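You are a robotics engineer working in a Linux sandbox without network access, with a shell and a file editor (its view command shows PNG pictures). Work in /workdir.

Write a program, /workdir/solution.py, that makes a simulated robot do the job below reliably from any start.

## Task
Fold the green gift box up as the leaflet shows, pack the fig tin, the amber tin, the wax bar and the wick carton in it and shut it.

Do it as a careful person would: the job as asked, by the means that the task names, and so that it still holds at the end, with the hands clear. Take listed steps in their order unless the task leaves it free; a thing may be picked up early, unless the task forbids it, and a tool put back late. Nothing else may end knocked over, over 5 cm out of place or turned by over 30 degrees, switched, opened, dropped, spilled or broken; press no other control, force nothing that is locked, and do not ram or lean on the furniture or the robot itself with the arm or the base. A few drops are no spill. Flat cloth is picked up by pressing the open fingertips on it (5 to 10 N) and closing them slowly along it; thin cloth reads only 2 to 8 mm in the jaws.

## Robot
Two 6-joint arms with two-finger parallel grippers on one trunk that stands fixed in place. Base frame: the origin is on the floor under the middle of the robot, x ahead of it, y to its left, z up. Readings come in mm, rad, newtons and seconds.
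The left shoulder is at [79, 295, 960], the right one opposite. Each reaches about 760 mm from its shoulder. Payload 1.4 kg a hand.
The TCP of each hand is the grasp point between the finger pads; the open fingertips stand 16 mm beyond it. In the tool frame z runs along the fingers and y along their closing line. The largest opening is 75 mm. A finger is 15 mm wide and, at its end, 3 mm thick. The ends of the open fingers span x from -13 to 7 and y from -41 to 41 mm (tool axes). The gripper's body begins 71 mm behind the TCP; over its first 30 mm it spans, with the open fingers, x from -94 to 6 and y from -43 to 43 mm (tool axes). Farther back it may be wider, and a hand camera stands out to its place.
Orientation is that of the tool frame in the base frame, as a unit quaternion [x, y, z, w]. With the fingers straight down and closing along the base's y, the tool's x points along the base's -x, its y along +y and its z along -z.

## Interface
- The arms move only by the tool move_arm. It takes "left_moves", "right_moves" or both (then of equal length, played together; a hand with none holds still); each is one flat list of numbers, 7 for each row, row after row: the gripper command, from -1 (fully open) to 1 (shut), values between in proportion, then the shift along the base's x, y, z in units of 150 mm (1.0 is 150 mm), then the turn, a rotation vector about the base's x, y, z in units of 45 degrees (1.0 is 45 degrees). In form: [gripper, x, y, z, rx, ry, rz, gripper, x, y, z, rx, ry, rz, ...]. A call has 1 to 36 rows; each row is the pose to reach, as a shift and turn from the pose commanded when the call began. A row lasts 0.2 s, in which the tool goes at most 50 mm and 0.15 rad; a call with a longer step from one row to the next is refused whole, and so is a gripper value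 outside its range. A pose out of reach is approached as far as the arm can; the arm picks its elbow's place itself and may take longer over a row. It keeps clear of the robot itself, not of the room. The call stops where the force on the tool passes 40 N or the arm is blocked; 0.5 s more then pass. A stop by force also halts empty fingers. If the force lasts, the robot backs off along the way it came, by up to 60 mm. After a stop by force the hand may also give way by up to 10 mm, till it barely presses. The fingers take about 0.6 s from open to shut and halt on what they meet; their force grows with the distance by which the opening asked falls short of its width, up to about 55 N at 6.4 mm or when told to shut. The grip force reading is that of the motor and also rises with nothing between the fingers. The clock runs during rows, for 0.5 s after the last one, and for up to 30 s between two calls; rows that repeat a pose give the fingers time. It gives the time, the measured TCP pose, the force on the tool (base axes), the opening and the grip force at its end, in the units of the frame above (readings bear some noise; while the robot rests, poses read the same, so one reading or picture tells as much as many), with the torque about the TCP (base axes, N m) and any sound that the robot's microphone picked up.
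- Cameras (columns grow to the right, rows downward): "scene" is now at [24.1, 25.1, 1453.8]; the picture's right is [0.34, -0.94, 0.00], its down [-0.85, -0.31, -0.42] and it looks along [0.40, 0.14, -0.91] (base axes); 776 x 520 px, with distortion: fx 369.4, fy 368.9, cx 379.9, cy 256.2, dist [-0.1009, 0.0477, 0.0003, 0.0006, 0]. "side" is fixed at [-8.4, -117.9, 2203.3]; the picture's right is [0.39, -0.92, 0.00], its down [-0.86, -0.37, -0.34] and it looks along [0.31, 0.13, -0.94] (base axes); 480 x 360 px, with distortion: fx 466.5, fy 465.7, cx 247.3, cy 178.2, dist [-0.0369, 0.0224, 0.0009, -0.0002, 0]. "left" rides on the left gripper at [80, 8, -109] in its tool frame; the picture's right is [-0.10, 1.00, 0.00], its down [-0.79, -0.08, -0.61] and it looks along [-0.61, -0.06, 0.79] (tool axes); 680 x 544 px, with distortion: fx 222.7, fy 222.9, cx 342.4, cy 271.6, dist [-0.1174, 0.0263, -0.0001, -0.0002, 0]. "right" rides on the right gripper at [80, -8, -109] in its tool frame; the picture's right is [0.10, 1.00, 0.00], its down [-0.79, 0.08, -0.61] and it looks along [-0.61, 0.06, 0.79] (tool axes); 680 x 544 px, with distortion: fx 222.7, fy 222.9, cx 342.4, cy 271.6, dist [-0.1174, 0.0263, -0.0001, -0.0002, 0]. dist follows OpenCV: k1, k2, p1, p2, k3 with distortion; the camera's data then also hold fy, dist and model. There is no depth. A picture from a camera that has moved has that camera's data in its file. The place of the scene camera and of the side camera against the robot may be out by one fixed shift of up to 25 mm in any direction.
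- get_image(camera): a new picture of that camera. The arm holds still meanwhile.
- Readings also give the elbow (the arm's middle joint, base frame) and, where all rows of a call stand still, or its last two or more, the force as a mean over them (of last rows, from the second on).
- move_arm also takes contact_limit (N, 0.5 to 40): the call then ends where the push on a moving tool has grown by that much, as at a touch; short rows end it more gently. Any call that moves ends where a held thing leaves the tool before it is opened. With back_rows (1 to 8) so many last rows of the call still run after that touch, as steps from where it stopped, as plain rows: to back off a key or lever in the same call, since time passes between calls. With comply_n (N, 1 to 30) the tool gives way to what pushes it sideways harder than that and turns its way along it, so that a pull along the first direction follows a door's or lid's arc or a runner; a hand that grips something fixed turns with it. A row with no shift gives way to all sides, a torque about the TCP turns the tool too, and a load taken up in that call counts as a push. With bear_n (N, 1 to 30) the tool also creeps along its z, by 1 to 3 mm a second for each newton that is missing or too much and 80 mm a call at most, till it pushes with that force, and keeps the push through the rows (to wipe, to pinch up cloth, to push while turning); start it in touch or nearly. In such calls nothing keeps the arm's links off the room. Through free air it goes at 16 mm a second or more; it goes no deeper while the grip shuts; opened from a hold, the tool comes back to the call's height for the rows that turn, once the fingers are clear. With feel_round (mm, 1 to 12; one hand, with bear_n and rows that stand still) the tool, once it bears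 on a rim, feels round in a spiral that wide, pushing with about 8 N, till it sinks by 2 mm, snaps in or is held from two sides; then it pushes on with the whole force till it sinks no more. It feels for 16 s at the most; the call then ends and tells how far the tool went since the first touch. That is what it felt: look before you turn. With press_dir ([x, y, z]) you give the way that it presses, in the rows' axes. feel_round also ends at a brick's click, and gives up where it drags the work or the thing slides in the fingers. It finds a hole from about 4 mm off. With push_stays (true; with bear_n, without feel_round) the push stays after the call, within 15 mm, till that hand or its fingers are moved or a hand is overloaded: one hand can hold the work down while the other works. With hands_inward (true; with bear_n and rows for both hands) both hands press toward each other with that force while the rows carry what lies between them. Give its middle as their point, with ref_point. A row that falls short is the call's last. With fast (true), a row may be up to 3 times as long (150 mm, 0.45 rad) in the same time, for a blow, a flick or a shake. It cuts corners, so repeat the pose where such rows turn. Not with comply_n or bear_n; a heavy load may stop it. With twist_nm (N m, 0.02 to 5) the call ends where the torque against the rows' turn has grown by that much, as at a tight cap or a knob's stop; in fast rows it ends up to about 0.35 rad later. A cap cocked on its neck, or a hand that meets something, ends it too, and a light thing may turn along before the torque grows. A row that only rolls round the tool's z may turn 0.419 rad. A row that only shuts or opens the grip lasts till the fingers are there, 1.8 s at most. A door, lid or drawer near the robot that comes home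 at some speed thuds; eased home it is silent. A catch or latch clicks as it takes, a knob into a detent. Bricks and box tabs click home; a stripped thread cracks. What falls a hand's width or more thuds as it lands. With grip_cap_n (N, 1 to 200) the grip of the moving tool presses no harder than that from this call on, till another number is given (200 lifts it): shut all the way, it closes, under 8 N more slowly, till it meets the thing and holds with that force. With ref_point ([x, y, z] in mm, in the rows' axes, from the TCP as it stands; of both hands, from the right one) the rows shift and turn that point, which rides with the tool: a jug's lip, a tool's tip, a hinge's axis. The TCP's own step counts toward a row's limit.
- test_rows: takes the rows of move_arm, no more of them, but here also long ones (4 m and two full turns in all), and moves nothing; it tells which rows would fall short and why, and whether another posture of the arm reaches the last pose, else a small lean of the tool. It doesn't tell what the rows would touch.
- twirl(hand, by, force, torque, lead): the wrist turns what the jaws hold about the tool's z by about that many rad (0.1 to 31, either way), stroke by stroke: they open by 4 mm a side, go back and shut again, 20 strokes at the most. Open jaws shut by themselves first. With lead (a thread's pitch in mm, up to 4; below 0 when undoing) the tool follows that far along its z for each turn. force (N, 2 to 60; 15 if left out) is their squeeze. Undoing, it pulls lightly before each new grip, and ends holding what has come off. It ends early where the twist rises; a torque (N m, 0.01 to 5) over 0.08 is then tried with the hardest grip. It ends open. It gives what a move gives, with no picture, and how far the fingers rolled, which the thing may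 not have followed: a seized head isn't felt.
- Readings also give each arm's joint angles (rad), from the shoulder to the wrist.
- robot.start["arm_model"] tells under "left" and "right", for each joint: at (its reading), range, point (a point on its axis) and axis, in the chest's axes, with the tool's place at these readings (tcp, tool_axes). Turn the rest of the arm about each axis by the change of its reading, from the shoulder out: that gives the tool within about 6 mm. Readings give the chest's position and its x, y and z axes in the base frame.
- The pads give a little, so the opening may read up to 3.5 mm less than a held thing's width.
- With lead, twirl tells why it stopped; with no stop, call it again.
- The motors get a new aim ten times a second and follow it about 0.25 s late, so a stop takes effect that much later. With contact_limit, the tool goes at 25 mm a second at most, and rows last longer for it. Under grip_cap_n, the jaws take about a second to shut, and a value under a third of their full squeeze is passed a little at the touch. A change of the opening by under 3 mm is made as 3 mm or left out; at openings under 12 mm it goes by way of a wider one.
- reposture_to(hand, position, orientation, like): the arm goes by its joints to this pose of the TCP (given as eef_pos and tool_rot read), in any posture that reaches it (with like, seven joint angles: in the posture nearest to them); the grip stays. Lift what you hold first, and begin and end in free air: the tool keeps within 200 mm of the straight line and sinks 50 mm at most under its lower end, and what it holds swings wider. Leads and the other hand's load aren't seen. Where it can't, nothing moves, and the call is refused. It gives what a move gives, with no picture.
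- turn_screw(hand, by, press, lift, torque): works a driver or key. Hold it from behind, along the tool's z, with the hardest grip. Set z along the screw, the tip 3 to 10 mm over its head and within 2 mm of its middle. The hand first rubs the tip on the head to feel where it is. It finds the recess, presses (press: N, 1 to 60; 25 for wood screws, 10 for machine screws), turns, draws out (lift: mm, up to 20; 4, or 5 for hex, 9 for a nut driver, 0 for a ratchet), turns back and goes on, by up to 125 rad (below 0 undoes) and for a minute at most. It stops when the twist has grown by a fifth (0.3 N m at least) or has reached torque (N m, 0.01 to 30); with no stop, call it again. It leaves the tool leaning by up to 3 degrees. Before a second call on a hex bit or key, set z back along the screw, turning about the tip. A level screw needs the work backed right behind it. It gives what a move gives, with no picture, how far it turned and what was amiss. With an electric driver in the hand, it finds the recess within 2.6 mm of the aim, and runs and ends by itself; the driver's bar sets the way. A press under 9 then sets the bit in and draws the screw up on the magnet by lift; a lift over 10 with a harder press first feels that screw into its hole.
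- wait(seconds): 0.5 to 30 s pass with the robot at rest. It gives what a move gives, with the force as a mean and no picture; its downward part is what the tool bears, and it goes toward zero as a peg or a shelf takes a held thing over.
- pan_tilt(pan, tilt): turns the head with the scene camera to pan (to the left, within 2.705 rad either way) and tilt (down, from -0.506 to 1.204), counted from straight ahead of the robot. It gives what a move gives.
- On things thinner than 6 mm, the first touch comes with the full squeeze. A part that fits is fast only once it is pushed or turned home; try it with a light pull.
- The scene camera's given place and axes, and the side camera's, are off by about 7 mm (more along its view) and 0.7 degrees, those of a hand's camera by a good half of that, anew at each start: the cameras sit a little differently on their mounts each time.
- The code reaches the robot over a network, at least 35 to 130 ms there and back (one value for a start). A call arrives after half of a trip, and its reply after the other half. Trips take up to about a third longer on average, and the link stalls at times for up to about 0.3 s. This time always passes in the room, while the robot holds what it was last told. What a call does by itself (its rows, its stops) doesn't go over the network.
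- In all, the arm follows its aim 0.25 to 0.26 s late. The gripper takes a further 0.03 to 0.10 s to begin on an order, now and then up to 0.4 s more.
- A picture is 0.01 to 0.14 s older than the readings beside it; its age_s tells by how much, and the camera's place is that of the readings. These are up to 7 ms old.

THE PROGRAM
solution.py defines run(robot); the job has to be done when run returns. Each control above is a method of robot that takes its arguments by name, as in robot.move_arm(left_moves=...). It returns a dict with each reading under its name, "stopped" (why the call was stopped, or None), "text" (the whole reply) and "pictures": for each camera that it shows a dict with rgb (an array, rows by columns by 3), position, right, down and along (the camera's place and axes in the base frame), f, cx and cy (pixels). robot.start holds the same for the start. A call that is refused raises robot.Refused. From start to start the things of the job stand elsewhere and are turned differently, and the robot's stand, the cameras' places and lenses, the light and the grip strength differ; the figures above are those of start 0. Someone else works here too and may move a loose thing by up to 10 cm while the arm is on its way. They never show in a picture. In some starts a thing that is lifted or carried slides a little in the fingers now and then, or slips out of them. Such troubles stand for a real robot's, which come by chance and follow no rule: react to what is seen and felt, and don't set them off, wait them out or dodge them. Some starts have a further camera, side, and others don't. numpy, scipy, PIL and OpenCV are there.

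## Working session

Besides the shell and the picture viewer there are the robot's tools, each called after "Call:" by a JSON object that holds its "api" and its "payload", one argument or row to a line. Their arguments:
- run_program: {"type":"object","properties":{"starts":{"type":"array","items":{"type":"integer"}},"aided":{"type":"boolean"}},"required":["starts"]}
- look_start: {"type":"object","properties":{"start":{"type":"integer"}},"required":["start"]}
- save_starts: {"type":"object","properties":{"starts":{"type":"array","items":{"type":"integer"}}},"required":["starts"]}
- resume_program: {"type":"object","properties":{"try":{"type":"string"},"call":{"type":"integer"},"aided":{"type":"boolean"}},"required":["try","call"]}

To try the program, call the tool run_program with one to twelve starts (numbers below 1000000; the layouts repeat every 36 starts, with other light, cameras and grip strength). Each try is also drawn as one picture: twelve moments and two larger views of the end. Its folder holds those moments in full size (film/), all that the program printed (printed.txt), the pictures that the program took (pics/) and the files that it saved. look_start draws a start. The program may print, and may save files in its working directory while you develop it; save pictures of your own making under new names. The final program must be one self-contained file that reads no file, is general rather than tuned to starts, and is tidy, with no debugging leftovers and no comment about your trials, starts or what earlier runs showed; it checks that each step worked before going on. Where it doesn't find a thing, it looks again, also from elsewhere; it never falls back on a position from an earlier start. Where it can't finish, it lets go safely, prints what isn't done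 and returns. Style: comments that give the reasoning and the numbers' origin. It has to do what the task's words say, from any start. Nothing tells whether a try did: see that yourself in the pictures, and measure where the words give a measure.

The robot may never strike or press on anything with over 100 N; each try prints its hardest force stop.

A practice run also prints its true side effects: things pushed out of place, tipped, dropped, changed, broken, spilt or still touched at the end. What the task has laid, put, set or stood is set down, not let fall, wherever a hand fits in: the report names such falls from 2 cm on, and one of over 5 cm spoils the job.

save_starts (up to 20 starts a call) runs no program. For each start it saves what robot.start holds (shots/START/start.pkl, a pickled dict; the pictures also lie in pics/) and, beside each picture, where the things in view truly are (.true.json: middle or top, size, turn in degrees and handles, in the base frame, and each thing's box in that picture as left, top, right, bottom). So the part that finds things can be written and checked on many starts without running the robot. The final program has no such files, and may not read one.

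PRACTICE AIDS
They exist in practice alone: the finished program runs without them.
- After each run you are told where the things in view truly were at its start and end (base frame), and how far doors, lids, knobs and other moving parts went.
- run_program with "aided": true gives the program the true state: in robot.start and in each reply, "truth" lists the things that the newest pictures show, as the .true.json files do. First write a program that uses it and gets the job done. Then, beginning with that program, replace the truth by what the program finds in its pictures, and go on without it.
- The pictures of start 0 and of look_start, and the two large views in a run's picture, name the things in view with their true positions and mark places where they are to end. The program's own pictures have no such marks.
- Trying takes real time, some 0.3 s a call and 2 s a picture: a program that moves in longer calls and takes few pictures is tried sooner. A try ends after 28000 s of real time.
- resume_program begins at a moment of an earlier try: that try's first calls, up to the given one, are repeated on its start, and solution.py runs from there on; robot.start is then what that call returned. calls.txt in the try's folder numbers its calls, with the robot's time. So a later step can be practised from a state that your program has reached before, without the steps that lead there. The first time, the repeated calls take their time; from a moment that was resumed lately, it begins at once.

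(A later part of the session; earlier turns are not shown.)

```bash
cd /workdir && ./L | cut -c1-200 | grep -v "look [lr]\|away"
```

```text
5  r [-0 -141 10] is [1 -140 11] F [0 -1 1] w75.0 g0  
7 press r [-0 -133 -1] is [-1 -134 -4] F [2 -2 24] w65.5 g5  
8 rotate r [-0 -123 27] is [-4 -125 27] F [1 0 21] w54.1 g6  rs=37
9 free r [0 -99 55] is [-0 -100 53] F [6 5 -0] w75.0 g0  rs=15
11  l [0 141 10] is [3 140 13] F [-0 0 1] w75.0 g0  rs=15
13 press l [0 133 -1] is [-4 136 -5] F [0 3 24] w65.9 g3  rs=15
14 rotate l [0 123 27] is [-6 123 21] F [1 -1 21] w39.0 g0  ls=13 rs=15
15 free l [-0 99 55] is [1 99 51] F [4 -3 -1] w75.0 g0  ls=13 rs=15
SAVED pried at call 15
16  l [0 5 15] is [4 4 15] F [1 -1 2] w0.0 g45  ls=13 rs=15
18 hold l [0 5 0] is [-1 5 -2] F [-1 1 15] w0.0 g44  ls=13 rs=15
19  r [-0 -146 7] is [-1 -146 7] F [0 0 1] w0.0 g42  ls=13 rs=15
21  r [-0 -127 1] is [0 -128 3] F [2 -5 2] w0.0 g43  ls=13 rs=14
22  r [-0 -115 27] is [-0 -116 26] F [3 -5 -0] w0.0 g42  ls=13 rs=44
23  r [0 -62 25] is [-2 -63 24] F [-1 -3 3] w0.0 g42  ls=13 rs=129
24   free r [0 -113 27] is [1 -114 27] F [-1 1 2] w0.0 g42  ls=13 rs=73
27  r [-0 -5 15] is [-2 -4 16] F [1 -0 2] w0.0 g42  ls=13 rs=73
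29 hold r [-0 -5 0] is [-1 -10 -1] F [-0 -1 16] w0.0 g42  ls=13 rs=73
30  l [0 146 7] is [-4 148 6] F [-1 1 2] w0.0 g45  ls=13 rs=73
32  l [-0 128 1] is [-1 130 1] F [-3 6 2] w0.0 g45  ls=12 rs=73
33  l [-0 112 29] is [-1 115 28] F [-0 5 -0] w0.0 g44  ls=47 rs=73
34  l [0 62 25] is [-4 66 20] F [-3 4 3] w0.0 g44  ls=133 rs=73
35   free l [-0 113 27] is [-1 114 27] F [-1 1 1] w0.0 g45  ls=76 rs=73
SAVED sides at call 35
37  r [-1 -10 70] is [-0 -11 67] F [0 -0 -1] w0.0 g42  ls=76 rs=73
38  r [45 -35 15] is [46 -35 19] F [1 -0 1] w0.0 g42  ls=76 rs=73
40 hold r [45 -35 0] is [43 -36 -2] F [3 1 15] w0.0 g42  ls=76 rs=73
41  l [-105 113 22] is [-106 116 20] F [-1 0 2] w0.0 g45  ls=76 rs=73
43  l [-87 55 22] is [-82 53 23] F [-2 4 1] w0.0 g44  lfe=58 ls=88 rs=73
44  l [-59 47 22] is [-57 49 23] F [-2 3 1] w0.0 g44  lfe=96 ls=87 rs=73
45  l [-39 54 22] is [-37 58 23] F [-3 2 0] w0.0 g44  lfe=123 ls=78 rs=73
46  l [-28 65 22] is [-27 69 22] F [-3 3 1] w0.0 g45  lfe=140 ls=72 rs=73
48   free l [-96 62 22] is [-97 63 21] F [3 -3 -1] w0.0 g45  lfe=72 ls=72 rs=73
49  l [-97 63 80] is [-100 63 80] F [0 1 -3] w0.0 g45  lfe=72 ls=72 rs=73
SAVED ear at call 49
51  r [42 -34 70] is [36 -33 69] F [-0 -1 -2] w0.0 g43  lfe=72 ls=72 rs=73
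52  r [-20 -40 15] is [-23 -40 15] F [-0 0 1] w0.0 g42  lfe=72 ls=72 rs=73
54 hold r [-20 -40 0] is [-28 -45 0] F [-2 -3 16] w0.0 g42  lfe=72 ls=72 rs=73
55  l [105 113 22] is [105 112 24] F [3 -1 2] w0.0 g44  lbe=-3 lfe=72 ls=67 rs=73
57  l [87 55 22] is [77 50 18] F [4 0 -1] w0.0 g44  lbe=-1 lfe=72 ls=60 rs=73
58  l [59 47 22] is [46 50 16] F [3 -1 -2] w0.0 g45  lbe=-1 lfe=72 ls=60 rs=73
59  l [39 54 22] is [30 60 15] F [4 -2 -2] w0.0 g44  lbe=-1 lfe=72 ls=60 rs=73
60  l [28 65 22] is [21 71 16] F [2 -2 -1] w0.0 g44  lbe=-1 lfe=72 ls=60 rs=73
62   free l [96 62 22] is [97 63 24] F [-5 2 1] w0.0 g44  lbe=-1 lfe=72 ls=60 rs=73
63  l [97 63 80] is [97 64 74] F [5 -2 -3] w0.0 g45  lbe=-1 lfe=72 ls=60 rs=73
SAVED lears at call 64
```

```bash
cd /workdir; ls; cat mk.sh; cat L; cat src/dev0.py
```

```text
L
mk.sh
pics
runs
shots
solution.py
src
start0
tmp
cat /workdir/src/dev0.py /workdir/src/vis0.py /workdir/src/dev1.py /workdir/src/dev2.py /workdir/tmp/e.py > /workdir/solution.py
#!/bin/sh
d=$(ls -d /workdir/runs/${1}* | tail -1); cut -c1-${2:-200} $d/log.txt
import numpy as np, pickle, json, os, cv2, glob
from scipy.spatial.transform import Rotation as Rot
HANDS=('left','right')
DOWN=np.diag([-1.,1,-1])
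X,Y,Z=np.eye(3)
def rv(v): return Rot.from_rotvec(v).as_matrix()
def lg(R): return Rot.from_matrix(R).as_rotvec()
def rx(d): return rv(np.radians(d)*X)
def ry(d): return rv(np.radians(d)*Y)
def rz(d): return rv(np.radians(d)*Z)
SHOW=True
LOG=open('log.txt','w')
def log(*a): print(*a,file=LOG,flush=True)
np.set_printoptions(linewidth=200,formatter={'float':lambda x:'%.0f'%x})
class Bot:
    def __init__(s,robot):
        s.robot=robot; s.r=robot.start; s.truth={}
        s.take(robot.start)
        s.cmd={h:(s.p[h].copy(),s.R[h].copy()) for h in HANDS}
        s.g={h:1-2*min(75,s.r[h+'_grip_width'])/75 for h in HANDS}
        s.n=0
    def take(s,r):
        for t in (r.get('truth') or {}).get('things',[]) if isinstance(r.get('truth'),dict) else (r.get('truth') or []): s.truth[t['name']]=t
        if 'left_eef_pos' in r:
            s.r=r
            s.p={h:np.array(r[h+'_eef_pos']) for h in HANDS}
            s.R={h:Rot.from_quat(r[h+'_tool_rot']).as_matrix() for h in HANDS}
    def angles(s):
        return ' '.join(''.join(w[0] for w in n.split()[3:])+'=%.0f'%t['now'] for n,t in sorted(s.truth.items()) if n.startswith('green') and 'now' in t and abs(t['now'])>0.9)
    def box(s):
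        b=s.truth['green gift box']; return np.array(b['centre']),b['yaw']+90
    def pic(s,c):
        r=s.robot.get_image(camera=c); s.take(r); s.n+=1
        pass
        return r['pictures'][c]
    def go(s,step=30,turn=0.12,hold=0,**kw):
        ways={h:kw.pop(h) for h in HANDS if h in kw}
        ways={h:(w if isinstance(w,list) else [w]) for h,w in ways.items()}
        seq={h:[] for h in ways}; cur={h:(*s.cmd[h],s.g[h]) for h in ways}
        for k in range(max(len(w) for w in ways.values())):
            n=1; seg={}
            for h,w in ways.items():
                p0,R0,g0=cur[h]; t=w[min(k,len(w)-1)]
                p1=p0 if t[0] is None else np.array(t[0],float); R1=R0 if len(t)<2 or t[1] is None else t[1]; g1=g0 if len(t)<3 else t[2]
                d=p1-p0; a=lg(R1@R0.T); seg[h]=(p0,R0,d,a,g1); cur[h]=(p1,R1,g1)
                n=max(n,int(np.ceil(np.linalg.norm(d)/step)),int(np.ceil(np.linalg.norm(a)/turn)))
            for h,(p0,R0,d,a,g1) in seg.items():
                seq[h]+=[(p0+d*i/n,rv(a*i/n)@R0,g1) for i in range(1,n+1)]
        for h in seq: seq[h]+=seq[h][-1:]*hold
        N=len(next(iter(seq.values())))
        for a in range(0,N,36):
            args={}
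            for h in seq:
                p0,R0=s.cmd[h]; rows=[]
                for p,R,g in seq[h][a:a+36]: rows+=[g,*((p-p0)/150),*(lg(R@R0.T)/(np.pi/4))]
                args[h+'_moves']=[float(x) for x in rows]
            r=s.robot.move_arm(**args,**kw); s.take(r); s.n+=1
            extra=[l for l in r['text'].split('\n') if l.split(':')[0] not in r or l.startswith('sound') or l.startswith('stopped')]
            for h in seq:
                p,R,g=seq[h][a:a+36][-1]; s.cmd[h]=(p,R); s.g[h]=g
                log(s.n,h,'cmd',p,'err',s.p[h]-p,np.degrees(lg(s.R[h]@R.T)),'F',np.array(r.get(h+'_mean force',r[h+'_ft_force'])),'w',r[h+'_grip_width'],r['stopped'] or '',extra or '',s.angles() if SHOW else '')
                if r['stopped'] or 'reach' in r['text'] or 'bear_n' in kw: s.cmd[h]=(s.p[h].copy(),s.R[h].copy())
            if r['stopped']: break
        return r
    def sync(s,h,p,R):
        r=s.robot.reposture_to(hand=h,position=[float(x) for x in p],orientation=[float(x) for x in Rot.from_matrix(R).as_quat()]); s.take(r); s.n+=1
        s.cmd[h]=(np.array(p,float),R)
        log(s.n,h,'sync',np.array(p,float),'err',s.p[h]-p,np.degrees(lg(s.R[h]@R.T)))
        return r
def tip(p,R,g=None):
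    p=np.array(p,float)-16*R[:,2]
    return (p,R) if g is None else (p,R,g)
R_ZERO=np.array([[0,0,1],[0,1,0],[-1,0,0.]]); MIR=np.diag([1.,-1,1])
QLO=np.array([-2.583,-1.536,0.035,-1.536,0.035,-2.059]); QHI=np.array([3.019,2.059,3.054,1.536,3.107,2.059])
def _rot(i,a):
    c,s=np.cos(a),np.sin(a); M=np.eye(3); j,k=(i+1)%3,(i+2)%3; M[j,j]=M[k,k]=c; M[k,j]=s; M[j,k]=-s; return M
def chain(h,q):
    A=_rot(2,q[0]); p1=np.array([60,-300,960.]); p2=p1+A@[20,0,0]
    p3=p2+A@_rot(1,q[1])@[0,0,264]; f=q[1]+q[2]-np.pi/2
    p4=p3+A@_rot(1,f)@[245,0,60]; B=A@_rot(1,f+q[3]); p5=p4+B@[74,0,0]
    R=B@_rot(2,np.pi/2-q[4])@_rot(0,q[5])@R_ZERO; p=p5+R@[44,0,166.3]
    pts=np.array([p1,p2,p3,p4,p5,p5]); ax=np.array([Z,A[:,1],A[:,1],A[:,1],-B[:,2],R[:,2]])
    if h=='left': return MIR@p,MIR@R@MIR,pts@MIR,-ax@MIR
    return p,R,pts,ax
def fk(h,q): return chain(h,q)[:2]
def ik(h,p,R):
    if h=='left': p,R=MIR@p,MIR@R@MIR
    w=p-R@[44,0,166.3]-[60,-300,960]; q1=np.arctan2(w[1],w[0]); A=_rot(2,q1); z=A.T@R[:,2]
    q5=np.pi/2+np.arcsin(np.clip(z[1],-1,1))*-1; f4=np.arctan2(-z[2],z[0]); f4+=2*np.pi*(f4<-np.pi/2)
    M=(A@_rot(1,f4)@_rot(2,np.pi/2-q5)).T@R@R_ZERO.T; q6=np.arctan2(M[2,1],M[1,1])
    r=np.hypot(w[0],w[1])-20-74*np.cos(f4); e=w[2]+74*np.sin(f4); d=np.hypot(r,e); L=np.hypot(245,60)
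    c=(264**2+L*L-d*d)/(2*264*L)
    if abs(c)>1: return None
    q2=np.arctan2(r,e)-np.arccos((264**2+d*d-L*L)/(2*264*d)); q3=np.pi-np.arccos(c)+np.arctan2(60,245)
    return np.array([q1,q2,q3,f4-(q2+q3-np.pi/2),q5,q6])
def margin(h,p,R):
    q=ik(h,np.asarray(p,float),R)
    return -9 if q is None else min((q-QLO).min(),(QHI-q).min())
def joints(r,h): return np.delete(np.array(r[h+'_joint angles']),2)
```

```bash
cd /workdir; cat src/vis0.py; cat src/dev1.py; cat src/dev2.py; cat tmp/e.py
```

```text
CARD=1.5
def _both(half): return half+[(u,-v) for u,v in half[::-1]]
def _mirror(poly): return [(u,-v) for u,v in poly[::-1]]
_SIDE=[(-62.7,86.2),(62.7,86.2),(62.7,135.1),(-62.7,135.1)]
_FEAR=[(-121,90),(-62.7,90),(-62.7,133.5),(-103.5,133.5),(-121,124.2)]
_BEAR=[(62.7,90),(117,90),(117,124.2),(99.5,133.4),(62.7,133.4)]
_WING=[(120.5,82.1),(231.4,82.1),(215.3,122.7),(167,122.7),(150,115.5),(137,106.3),(125.5,93)]
PANELS={
 'base':(None,(0,0),(0,0),[(-65.5,-86.2),(65.5,-86.2),(65.5,86.2),(-65.5,86.2)]),
 'ls':('base',(0,86.2),(1,0),_SIDE),'rs':('base',(0,-86.2),(-1,0),_mirror(_SIDE)),
 'lfe':('ls',(-62.7,0),(0,1),_FEAR),'rfe':('rs',(-62.7,0),(0,1),_mirror(_FEAR)),
 'lbe':('ls',(62.7,0),(0,-1),_BEAR),'rbe':('rs',(62.7,0),(0,-1),_mirror(_BEAR)),
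 'fw':('base',(-65.5,0),(0,1),[(-114.1,-86.2),(-65.5,-86.2),(-65.5,86.2),(-114.1,86.2)]),
 'wt':('fw',(-114.1,0),(0,1),[(-120,-84),(-114.1,-84),(-114.1,84),(-120,84)]),
 'iw':('wt',(-120,0),(0,1),[(-165.8,-81.2),(-120,-84),(-120,84),(-165.8,81.2),(-165.8,65),(-168,63),(-168,31),(-165.8,29),(-165.8,-29),(-168,-31),(-168,-63),(-165.8,-65)]),
 'bw':('base',(65.5,0),(0,-1),[(65.5,-84.5),(114,-84.5),(114,84.5),(65.5,84.5)]),
 'l':('bw',(114,0),(0,-1),[(114,-82.1),(237.2,-82.1),(237.2,82.1),(114,82.1)]),
 'llw':('l',(0,82.1),(1,0),_WING),'rlw':('l',(0,-82.1),(-1,0),_mirror(_WING)),
 'lf':('l',(237.2,0),(0,-1),[(237.2,-77),(277.3,-65.5),(277.3,65.5),(237.2,77)]),
}
def project(p,X):
    X=np.asarray(X,float)-p['position']
    z=np.maximum(X@p['along'],1e-3); x=X@p['right']/z; y=X@p['down']/z
    k1,k2,p1,p2,k3=p['dist']; r2=np.minimum(x*x+y*y,9)
    s=1+k1*r2+k2*r2*r2+k3*r2**3
    xd=x*s+2*p1*x*y+p2*(r2+2*x*x); yd=y*s+p1*(r2+2*y*y)+2*p2*x*y
    return np.stack([p['f']*xd+p['cx'],p['fy']*yd+p['cy']],-1)
def frames(ang):
    F={'base':(np.eye(3),np.zeros(3))}
    for n,(par,pt,ax,_) in PANELS.items():
        if par is None: continue
        R0,t0=F[par]; R=cv2.Rodrigues(np.radians(ang.get(n,0.))*np.array([*ax,0.]))[0]; p=np.array([*pt,0.])
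        F[n]=(R0@R,R0@(p-R@p)+t0)
    return F
def inpoly(poly,q):
    poly=np.asarray(poly,float); a=poly; b=np.roll(poly,-1,0)
    x=q[:,0,None]; y=q[:,1,None]
    with np.errstate(all='ignore'):
        c=((a[:,1]>y)!=(b[:,1]>y))&(x<(b[:,0]-a[:,0])*(y-a[:,1])/(b[:,1]-a[:,1])+a[:,0])
    return c.sum(1)%2==1
def _edges(step=4.):
    out=[]
    for n,(_,_,_,poly) in PANELS.items():
        poly=np.array(poly,float)
        for k,(a,b) in enumerate(zip(poly,np.roll(poly,-1,0))):
            L=np.linalg.norm(b-a)
            if L<5: continue
            t=(b-a)/L; m=max(1,int((L-3)/step))
            for s in (np.arange(m)+.5)/m*(L-3)+1.5: out.append((n,a+s*t,t,k))
    return np.array([o[0] for o in out]),np.array([[*o[1],0] for o in out]),np.array([[*o[2],0] for o in out]),np.array([o[3] for o in out])
E_NAME,E_PT,E_TAN,E_IDX=_edges()
def hits(F,eye,X,skip=None):
    """Whether the rays from eye through X meet a panel: before X, and anywhere."""
    d=X-eye; before=np.zeros(len(X),bool); anyw=before.copy()
    for n,(R,t) in F.items():
        e=(eye-t)@R; dl=d@R
        with np.errstate(all='ignore'): s=-e[2]/dl[:,2]
        ok=inpoly(PANELS[n][3],e[:2]+dl[:,:2]*s[:,None])&(s>0)
        if skip is not None: ok&=skip!=n
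        anyw|=ok; before|=ok&((1-s)*np.linalg.norm(d,axis=1)>2)
    return before,anyw
def greenness(rgb):
    f=rgb.astype(np.float32); s=f[::4,::4].reshape(-1,3); m=s.mean(1)
    ok=(m>np.percentile(m,60))&(s.max(1)<245)&(np.ptp(s,axis=1)<0.3*m)
    w=np.median(s[ok]/m[ok,None],axis=0); f=cv2.GaussianBlur(f/w.astype(np.float32),(0,0),0.7)
    return f
def fit(pic,R,t,ang,free=(),reach=(30,14,6,3,3),sig=(15,4),debug=None):
    """R,t: blank to base frame as the picture's data have it."""
    f=greenness(pic['rgb']); H,W=f.shape[:2]; ang=dict(ang); R0,t0,ang0=R.copy(),t.copy(),dict(ang)
    eye0=pic['position']
    for L in reach:
        F=frames(ang); eye=(eye0-t)@R
        P=E_PT.copy(); Xb=np.zeros_like(P); Tb=Xb.copy(); Nb=Xb.copy(); cosv=np.zeros(len(P))
        for n,(Rn,tn) in F.items():
            k=E_NAME==n; e=(eye-tn)@Rn; P[k,2]=np.sign(e[2])*CARD/2
            Xb[k]=P[k]@Rn.T+tn; Tb[k]=E_TAN[k]@Rn.T; Nb[k]=np.cross(E_TAN[k],[0,0,1.])@Rn.T
        Xw=Xb@R.T+t; uv=project(pic,Xw); tu=project(pic,Xw+Tb@R.T)-uv; nu=project(pic,Xw+Nb@R.T)-uv
        nn=np.stack([tu[:,1],-tu[:,0]],1)/np.maximum(np.linalg.norm(tu,axis=1),1e-9)[:,None]
        sc=(nn*nu).sum(1); nn*=np.sign(sc)[:,None]; sc=np.abs(sc)
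        dist=np.linalg.norm(Xw-eye0,axis=1); pix=dist/pic['f']
        ok=(uv[:,0]>4)&(uv[:,0]<W-5)&(uv[:,1]>4)&(uv[:,1]<H-5)&((Xw-eye0)@pic['along']>0.4*dist)&(sc*pix>0.12)
        ok&=~hits(F,eye,Xb,E_NAME)[0]
        for px in (1.5,3.5): ok&=~hits(F,eye,Xb+Nb*(px/np.maximum(sc,0.05))[:,None])[1]
        k=np.where(ok)[0]
        if len(k)<10: return None
        s=np.arange(-L-3,L+3.1,0.5); m=(uv[k,None]+nn[k,None]*s[None,:,None]).astype(np.float32)
        pr=cv2.remap(f,m[...,0],m[...,1],cv2.INTER_LINEAR,borderMode=cv2.BORDER_REPLICATE)
        d=pr[...,1]-pr[...,0]; g=d/(pr[...,1]+pr[...,0]+10); br=pr.mean(2)
        def side(a): return (a[:,:-12]+a[:,1:-11]+a[:,2:-10])/3,(a[:,10:-2]+a[:,11:-1]+a[:,12:])/3
        gi,go=side(g); bi,bo=side(br); ss=s[6:-6]
        grad=(d[:,4:-8]+d[:,5:-7]-d[:,7:-5]-d[:,8:-4])/(bi+10)
        score=grad*((gi>0.14)&(go<0.09)&(bo>1.15*bi))*np.exp(-0.5*(ss/L)**2)
        j=score.argmax(1); good=(score.max(1)>0.05)&(j>0)&(j<len(ss)-1); i=np.where(good)[0]; j=j[good]
        a,b,c=grad[i,j-1],grad[i,j],grad[i,j+1]
        off=ss[j]+0.5*np.clip(0.5*(a-c)/np.minimum(a-2*b+c,-1e-6),-1,1)
        seen=len(k); k=k[good]; tgt=uv[k]+nn[k]*off[:,None]; nk=nn[k]; names=E_NAME[k]; Pk=P[k]
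        if len(k)<10: return None
        def res(x):
            a=dict(ang); a.update({n:ang[n]+x[6+i] for i,n in enumerate(free)}); Fx=frames(a) if free else F; Xk=np.zeros_like(Pk)
            for n in set(names): Xk[names==n]=Pk[names==n]@Fx[n][0].T+Fx[n][1]
            Rx=cv2.Rodrigues(np.radians(x[3:6]))[0]; tx=Rx@(t-eye0)+eye0+x[:3]; Rx=Rx@R
            r=((project(pic,Xk@Rx.T+tx)-tgt)*nk).sum(1)
            dR=Rx@R0.T
            return r,np.r_[(tx-eye0-dR@(t0-eye0))/sig[0],np.degrees(cv2.Rodrigues(dR)[0].ravel())/sig[1],[(a[n]-ang0[n])/25 for n in free]],Rx,tx,a
        x=np.zeros(6+len(free)); cs=max(0.7,L/5)
        for it in range(4):
            r,pri=res(x)[:2]; w=1/np.sqrt(1+(r/(cs*(3 if it==0 else 1)))**2)/cs/2
            J=np.stack([(np.r_[(q:=res(x+0.01*e))[0]*w,q[1]]-np.r_[r*w,pri])/0.01 for e in np.eye(len(x))],1)
            x-=np.linalg.solve(J.T@J,J.T@np.r_[r*w,pri])
        r,_,R,t,ang=res(x)
    if debug is not None: debug.update(k=k,r=r,tgt=tgt,uv=uv[ok],n=nk,sc=sc[k],sd=np.sqrt(np.diag(np.linalg.inv(J.T@J))))
    return R,t,ang,int((np.abs(r)<1.2).sum()),seen
def draw(pic,R,t,ang,sc=2):
    im=cv2.resize(np.clip(pic['rgb']*1.5,0,255).astype(np.uint8),None,fx=sc,fy=sc,interpolation=cv2.INTER_CUBIC)
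    for n,(Rn,tn) in frames(ang).items():
        poly=np.array(PANELS[n][3],float); e=(((pic['position']-t)@R)-tn)@Rn
        pts=np.vstack([np.linspace(a,b,8) for a,b in zip(poly,np.roll(poly,-1,0))])
        X=(np.c_[pts,np.full(len(pts),np.sign(e[2])*CARD/2)]@Rn.T+tn)@R.T+t
        uv=np.clip((project(pic,X)+.5)*sc-.5,-5000,5000)
        cv2.polylines(im,[(uv*16).astype(np.int32)],True,(255,0,255),1,cv2.LINE_AA,4)
    return im
def mount(h):
    s=1 if h=='left' else -1
    Rc=np.array([[-0.097*s,0.9953,0],[-0.7873,-0.0767*s,-0.6118],[-0.6089,-0.0594*s,0.791]]).T
    U,_,V=np.linalg.svd(Rc); return U@V,np.array([80,7.8*s,-109.5])
def view(pic,R,t):
    q=dict(pic); q['position']=t; q['right'],q['down'],q['along']=R.T; return q
F_OUT=[(6,41.4,11.6),(6,42.4,6.6),(6,43.2,1.6),(6,44.1,-3.4),(6,44.9,-8.4),(6,46.4,-13.4),(6,50.6,-23.4),(6,54.8,-33.4)]
F_IN=[(-7.1,37.5,11.5),(-11.3,37.5,6.7),(-15.7,37.5,2.1),(-19.3,37.5,-3.3),(-26,37.5,-14.6),(-33.1,37.5,-25.5)]
F_END=[(6,38.4,15.9),(6,39.6,15.9)]
def finger_points(width=75):
    P=[];N=[]
    for poly,n,m in ((F_OUT,(0,1,0),3),(F_IN,(-1,0,1),3),(F_END,(0,0,1),3)):
        poly=np.array(poly,float)
        for a,b in zip(poly,poly[1:]):
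            for s in (np.arange(m)+.5)/m: P.append((a+s*(b-a),(b-a)/np.linalg.norm(b-a),n))
    P=np.array(P,float); P[:,0,1]-=(75-width)/2
    return np.concatenate([P,P*[1,-1,1]])
def fingers(pic,h,width=75,debug=None):
    R0,t0=mount(h); P=finger_points(width); G=np.log(cv2.GaussianBlur(pic['rgb'][...,1].astype(np.float32),(0,0),0.8)+15)
    def proj(x,Q): return project(view(pic,cv2.Rodrigues(np.radians(x[3:]))[0]@R0,t0+x[:3]),Q)
    x=np.zeros(6); uv=proj(x,P[:,0]); tu=proj(x,P[:,0]+P[:,1])-uv; nn=np.c_[tu[:,1],-tu[:,0]]/np.linalg.norm(tu,axis=1)[:,None]
    nn*=np.sign((nn*(proj(x,P[:,0]+P[:,2])-uv)).sum(1))[:,None]
    def at(m): m=m.astype(np.float32); return cv2.remap(G,m[...,0],m[...,1],cv2.INTER_LINEAR)
    c=uv.mean(0); cand=np.array([(a,b,s) for a in np.arange(-18,19,1.5) for b in np.arange(-21,22,1.5) for s in np.arange(0.92,1.09,0.02)])
    m=c+(uv-c)*cand[:,2,None,None]+cand[:,None,:2]
    tgt=m[np.clip(at(m+1.5*nn)-at(m-1.5*nn),-0.1,0.3).sum(1).argmax()]
    for L in (3,2,2):
        s=np.arange(-L-1,L+1.1,0.5); pr=np.exp(at(tgt[:,None]+nn[:,None]*s[None,:,None])); gr=pr[:,4:]-pr[:,:-4]
        j=gr.argmax(1); i=np.arange(len(j)); ok=(j>0)&(j<gr.shape[1]-1)&(gr[i,j]>0.1*pr[i,j]); j=np.clip(j,1,gr.shape[1]-2)
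        a,b,c=gr[i,j-1],gr[i,j],gr[i,j+1]; e=tgt+nn*(s[2:-2][j]+0.25*np.clip((a-c)/np.minimum(a-2*b+c,-1e-6),-2,2))[:,None]
        for it in range(4):
            f=lambda x:((proj(x,P[:,0])-e)*nn).sum(1)*ok
            r=f(x); w=1/np.sqrt(1+(r/0.5)**2) if it or L<3 else np.ones(len(r)); w=w/0.7
            J=np.stack([(f(x+0.01*d)-r)/0.01*w for d in np.eye(6)],1); S=np.diag(1/np.array([3,3,3,.3,.3,.3])**2)
            x-=np.linalg.solve(J.T@J+S,J.T@(r*w)+S@x)
        tgt=proj(x,P[:,0])
    r=f(x)
    if debug is not None: debug.update(r=r,ok=ok,x=x,sc=((proj(x,P[:,0]+P[:,2])-tgt)*nn).sum(1),uv=tgt)
    return cv2.Rodrigues(np.radians(x[3:]))[0]@R0,t0+x[:3],(ok&(np.abs(r)<1)).mean()
FRIC=np.array([.005,.012,.008,.007,.006,.007]); KP=np.array([80,80,80,20,20,10.])
TIP=(1.5,0,16); OTHER={'left':'right','right':'left'}; SG={'left':1,'right':-1}
def lean(az,t,yaw=0):
    """Tool tilted by t toward azimuth az; closing axis along v when yaw is 0."""
    a=np.radians(az); return rv(np.radians(t)*np.array([np.sin(a),-np.cos(a),0]))@rz(yaw)
def give(h,q,W):
    p,R,pts,ax=chain(h,q); return (np.cross(ax,(p-pts)/1000)@W[:3]+ax@W[3:])/KP
class Dev(Bot):
    """Targets are true poses; the box's true place anchors the hand cameras."""
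    def __init__(s,robot,state=None):
        Bot.__init__(s,robot)
        s.dq={h:np.zeros(6) for h in HANDS}; s.fc={h:np.zeros(6) for h in HANDS}; s.aim={h:(*s.cmd[h],75,np.zeros(6)) for h in HANDS}; s.mnt={}; s.ang={}
        if state:
            f=sorted(glob.glob(f'/workdir/runs/{state[0]}*/state_{state[1]}.pkl'))[0]
            tr=s.truth; s.__dict__.update(pickle.load(open(f,'rb'))); s.truth.update(tr)
            for h in HANDS:
                if len(s.aim[h])==2: s.aim[h]=(*s.aim[h],(1-s.g[h])*37.5,np.zeros(6))
        else:
            for h in HANDS: s.mnt[h]=fingers(robot.start['pictures'][h],h)[:2]
        s.rebox()
    def save(s,name):
        pickle.dump({k:v for k,v in s.__dict__.items() if k not in ('robot','r')},open(f'state_{name}.pkl','wb')); log('SAVED',name,'at call',s.n)
    def rebox(s):
        c,yaw=s.box(); s.B=rz(yaw); s.c=np.array([c[0],c[1],740.])
    def P(s,u,v,z): return s.c+s.B@[u,v,z]
    def true(s,h): return fk(h,joints(s.r,h)+s.dq[h])
    def at(s,h,pt=TIP):
        p,R=s.true(h); return (p+R@pt-s.c)@s.B
    def T(s,uvz,R,w=None,pt=TIP,F=(0,0,0)):
        R=s.B@R@DOWN; F=s.B@F
        return s.P(*uvz)-R@pt,R,w,np.r_[F,np.cross(R@pt,F)/1000]
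    def tang(s):
        return {''.join(w[0] for w in n.split()[3:]):t['now'] for n,t in s.truth.items() if n.startswith('green') and 'now' in t}
    def wait(s,t):
        s.take(s.robot.wait(seconds=t)); s.n+=1; log('   waited',s.angles())
    def look(s,h,pt=TIP):
        p=s.pic(h); s.rebox(); t0=s.c+[0,0,.75]; Rm,tm=s.mnt[h]; pt0,Rt0=s.true(h)
        v=view(p,Rt0@Rm,pt0+Rt0@tm); o=fit(v,s.B,t0,s.tang())
        if o is None or o[3]<60: log('   look failed'); return
        R,t=o[:2]; dR=s.B@R.T; s.dq[h]=ik(h,dR@(pt0-t)+t0,dR@Rt0)-joints(s.r,h)
        log('   look',h,o[3],'moved',(s.true(h)[0]-pt0)@s.B,'box',s.c[:2],s.box()[1])
    def mv(s,step=30,turn=0.11,hold=1,pt=TIP,note='',**kw):
        ways={h:kw.pop(h) for h in HANDS if h in kw}
        ways={h:(w if isinstance(w,list) else [w]) for h,w in ways.items()}
        seq={h:[] for h in ways}; cur={h:s.aim[h] for h in ways}
        for k in range(max(len(w) for w in ways.values())):
            n=1; seg={}
            for h,w in ways.items():
                a=cur[h]; t=w[min(k,len(w)-1)]; t=cur[h]=(*t[:2],a[2] if t[2] is None else t[2],t[3]); seg[h]=a,t,lg(t[1]@a[1].T)
                n=max(n,np.linalg.norm(t[0]-a[0])/step,np.linalg.norm(seg[h][2])/turn+np.linalg.norm(t[3][:3]-a[3][:3])/8)
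            n=int(np.ceil(n-1e-6))
            for h,(a,t,r) in seg.items():
                seq[h]+=[(a[0]+(t[0]-a[0])*f,rv(r*f)@a[1],a[2]+(t[2]-a[2])*f,a[3]+(t[3]-a[3])*f) for f in np.arange(1,n+1)/n]
        rows={}
        for h in seq:
            q0=ik(h,*s.aim[h][:2]); q0=q0+give(h,q0,s.aim[h][3]); rows[h]=[]; worst=9
            for p,R,w,W in seq[h]+seq[h][-1:]*hold:
                q=ik(h,p,R); worst=min(worst,margin(h,p,R)); q=q+give(h,q,W)
                s.fc[h]=np.clip(s.fc[h]+3*(q-q0),-FRIC,FRIC); q0=q
                rows[h].append((*fk(h,q-s.dq[h]+s.fc[h]),1-w/37.5))
            if worst<0.03: log('LIMIT',h,worst)
            s.aim[h]=seq[h][-1]
        for a in range(0,len(rows[h]),36):
            args={}
            for h in rows:
                p0,R0=s.cmd[h]; args[h+'_moves']=[float(x) for p,R,g in rows[h][a:a+36] for x in (np.clip(g,-1,1),*((p-p0)/150),*(lg(R@R0.T)/(np.pi/4)))]
            r=s.robot.move_arm(**args,**kw); s.take(r); s.n+=1
            extra=[l[:170].replace('hand out of reach, approached as far as the arm can','SHORT') for l in r['text'].split('\n') if l.split(':')[0] not in r or not l.startswith(('t:','left_','right_','chest','head','left joints','right joints'))]
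            for h in rows:
                s.cmd[h]=rows[h][a:a+36][-1][:2]
                if r['stopped'] or h+' hand out of reach' in r['text']: s.cmd[h]=(s.p[h].copy(),s.R[h].copy()); s.aim[h]=(*s.true(h),s.aim[h][2],np.zeros(6)); s.fc[h]*=0
            if r['stopped']: break
        for h in rows:
            p,R=seq[h][-1][:2]
            log(s.n,note,h[0],(p+R@pt-s.c)@s.B,'is',s.at(h,pt),'F',np.array(r.get(h+'_mean force',r[h+'_ft_force']))@s.B,'w%.1f g%.0f'%(r[h+'_grip_width'],r[h+'_grip_force']),extra or '',s.angles())
        if any('SHORT' in e for e in extra) or r['stopped']: s.pic('scene'); raise SystemExit
        return r
    def begin(s,left,right):
        for h,t in (('left',left),('right',right)): s.sync(h,*t[:2]); s.aim[h]=(*t[:2],75,np.zeros(6))
def on(panel,pt,off=0,**ang):
    R,t=frames(ang)[panel]; return R@[pt[0],pt[1],-off]+t+[0,0,.75]
def cur(b,h): return b.B.T@b.aim[h][1]@DOWN
def up(b,h,z=70,**k):
    p=b.at(h); b.mv(**{h:[b.T(p,cur(b,h)),b.T((p[0],p[1],max(p[2],z)),cur(b,h))]},**k)
def away(b,h,z=90):
    s=SG[h]; p=b.at(h); R=cur(b,h)
    b.mv(**{h:[b.T(p,R),b.T((p[0],p[1],max(p[2],z-20)),R),b.T((0,s*190,z),rx(-s*20))]},note='away')
def hold(b,h,uv=(0,0),R=None,N=14):
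    s=SG[h]; R=rx(-s*20) if R is None else R
    b.mv(**{h:[b.T((*uv,75),R,0),b.T((*uv,15),R,0)]}); b.look(h)
    b.mv(**{h:[b.T((*uv,0),R),b.T((*uv,0),R,F=(0,0,-N))]},step=8,note='hold')
def pry(b,h,N=24,cap=12,up=26,bias=2):
    s=SG[h]; T=b.T; mv=lambda w,**k: b.mv(**{h:w},**k)
    O=lambda w:(1.5,s*w/2,16); I=lambda w:(1.5,-s*w/2,16); R=rx(-s*bias)
    mv([T((0,s*141,40),R,75,O(75)),T((0,s*141,10),R,75,O(75))],step=15,pt=O(75)); b.look(h)
    c=s*(139-37.5-1); F=lambda n:(0,0,-n)
    mv([T((0,s*(139-37.5),0),R,75),T((0,s*(139-37.5),0),R,75,F=F(7)),T((0,c,0),R,70,F=F(7)),T((0,c,0),R,65,F=F(7)),T((0,c,0),R,65,F=F(7)),T((0,c,0),R,65,F=F(N))],step=8,pt=O(65),note='press',hold=0)
    v=c-s*65/2; b.aim[h]=(*b.aim[h][:2],0,b.aim[h][3])
    mv([T((0,v,0),rx(s*a),0,I(63),F(N)) for a in (3,up)],pt=O(60),note='rotate',hold=3,grip_cap_n=cap)
    b.aim[h]=(*b.aim[h][:2],75,b.aim[h][3])
    mv([T((0,v,0),rx(s*up),75,I(63)),T((0,v,50),rx(s*10),75,I(63))],note='free',grip_cap_n=200)
def side(b,h,tilt=38):
    s=SG[h]; T=b.T; n=h[0]+'s'
    mv=lambda w,**k: b.mv(**{h:w},**k)
    R=rx(-s*tilt); C=(1.5,-s*4.5,6)
    def arc(a,r,pt,N,P=0):
        a=np.radians(a); d=np.array([0,s*np.cos(a),np.sin(a)]); nn=np.array([0,-s*np.sin(a),np.cos(a)])
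        return T((0,s*86.2,0)+r*d,R,0,pt,N*nn-P*d)
    for k in range(3):
        mv([T((0,s*150,25),R,0),T((0,s*146,7),R,0)],step=15); b.look(h)
        a0=b.tang()[n]; e=49*np.sin(np.radians(a0))
        mv([T((0,s*142,1),R,0),T((0,s*(133-e*.5),1),R,0),T((0,s*(133-e*.5),1),R,0,F=(0,-s*3,0))],step=5)
        mv([arc(x,49,C,4,2.5) for x in range(int(a0)+3,56,8)],step=8)
        if b.tang()[n]>35: break
        mv([T((0,s*150,30),R,0)],note='  free')
    mv([arc(x,38,(1.5,-s*3,16),4) for x in (65,75,90,105,120,134)],step=10,hold=20)
    mv([arc(x,38,TIP,0) for x in range(125,44,-20)],step=15,note='  free')
def ear(b,h,e,peak=150,z=22,r=42):
    s=SG[h]; T=b.T; n=h[0]+('f' if e<0 else 'b')+'e'
    mv=lambda w,**k: b.mv(**{h:w},**k)
    def at(a,off=4,N=0):
        R=lean(-s*70,np.interp(a,(0,90,150),(25,15,5)),-s*120) if e<0 else lean(-s*90,np.interp(a,(0,90,150),(25,15,0)),0)
        a=np.radians(a); nn=np.array([e*np.sin(a),s*np.cos(a),0])
        return np.array([e*(62.7+r*np.cos(a)),s*(89-r*np.sin(a)),z])+off*nn,R,-N*nn
    def A(*a): p,R,F=at(*a); return T(p,R,0,F=F)
    p,R,_=at(0,24); mv([T((*p[:2],80),R,0),T(p,R,0)],step=20); b.look(h)
    for a0,a1 in ((0,60),(60,100),(100,130),(130,peak)):
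        mv([A(a,4,1.5) for a in range(a0+10,a1+1,10)],step=10)
    b.pic(h)
    mv([A(a,8) for a in range(peak,49,-20)],step=15,note='  free')
    up(b,h,80)
def run(robot):
    b=Dev(robot,('016','begin')); T=b.T
    pry(b,'right'); away(b,'right'); pry(b,'left'); b.save('pried')
    hold(b,'left',(0,5)); side(b,'right'); away(b,'right'); away(b,'left')
    hold(b,'right',(0,-5)); side(b,'left'); b.save('sides')
    away(b,'left'); up(b,'right'); hold(b,'right',(45,-35),rx(12))
    ear(b,'left',-1); b.save('ear'); away(b,'left'); up(b,'right'); hold(b,'right',(-20,-40),rx(12)); ear(b,'left',1); away(b,'left'); b.save('lears')
    b.pic('scene')
```

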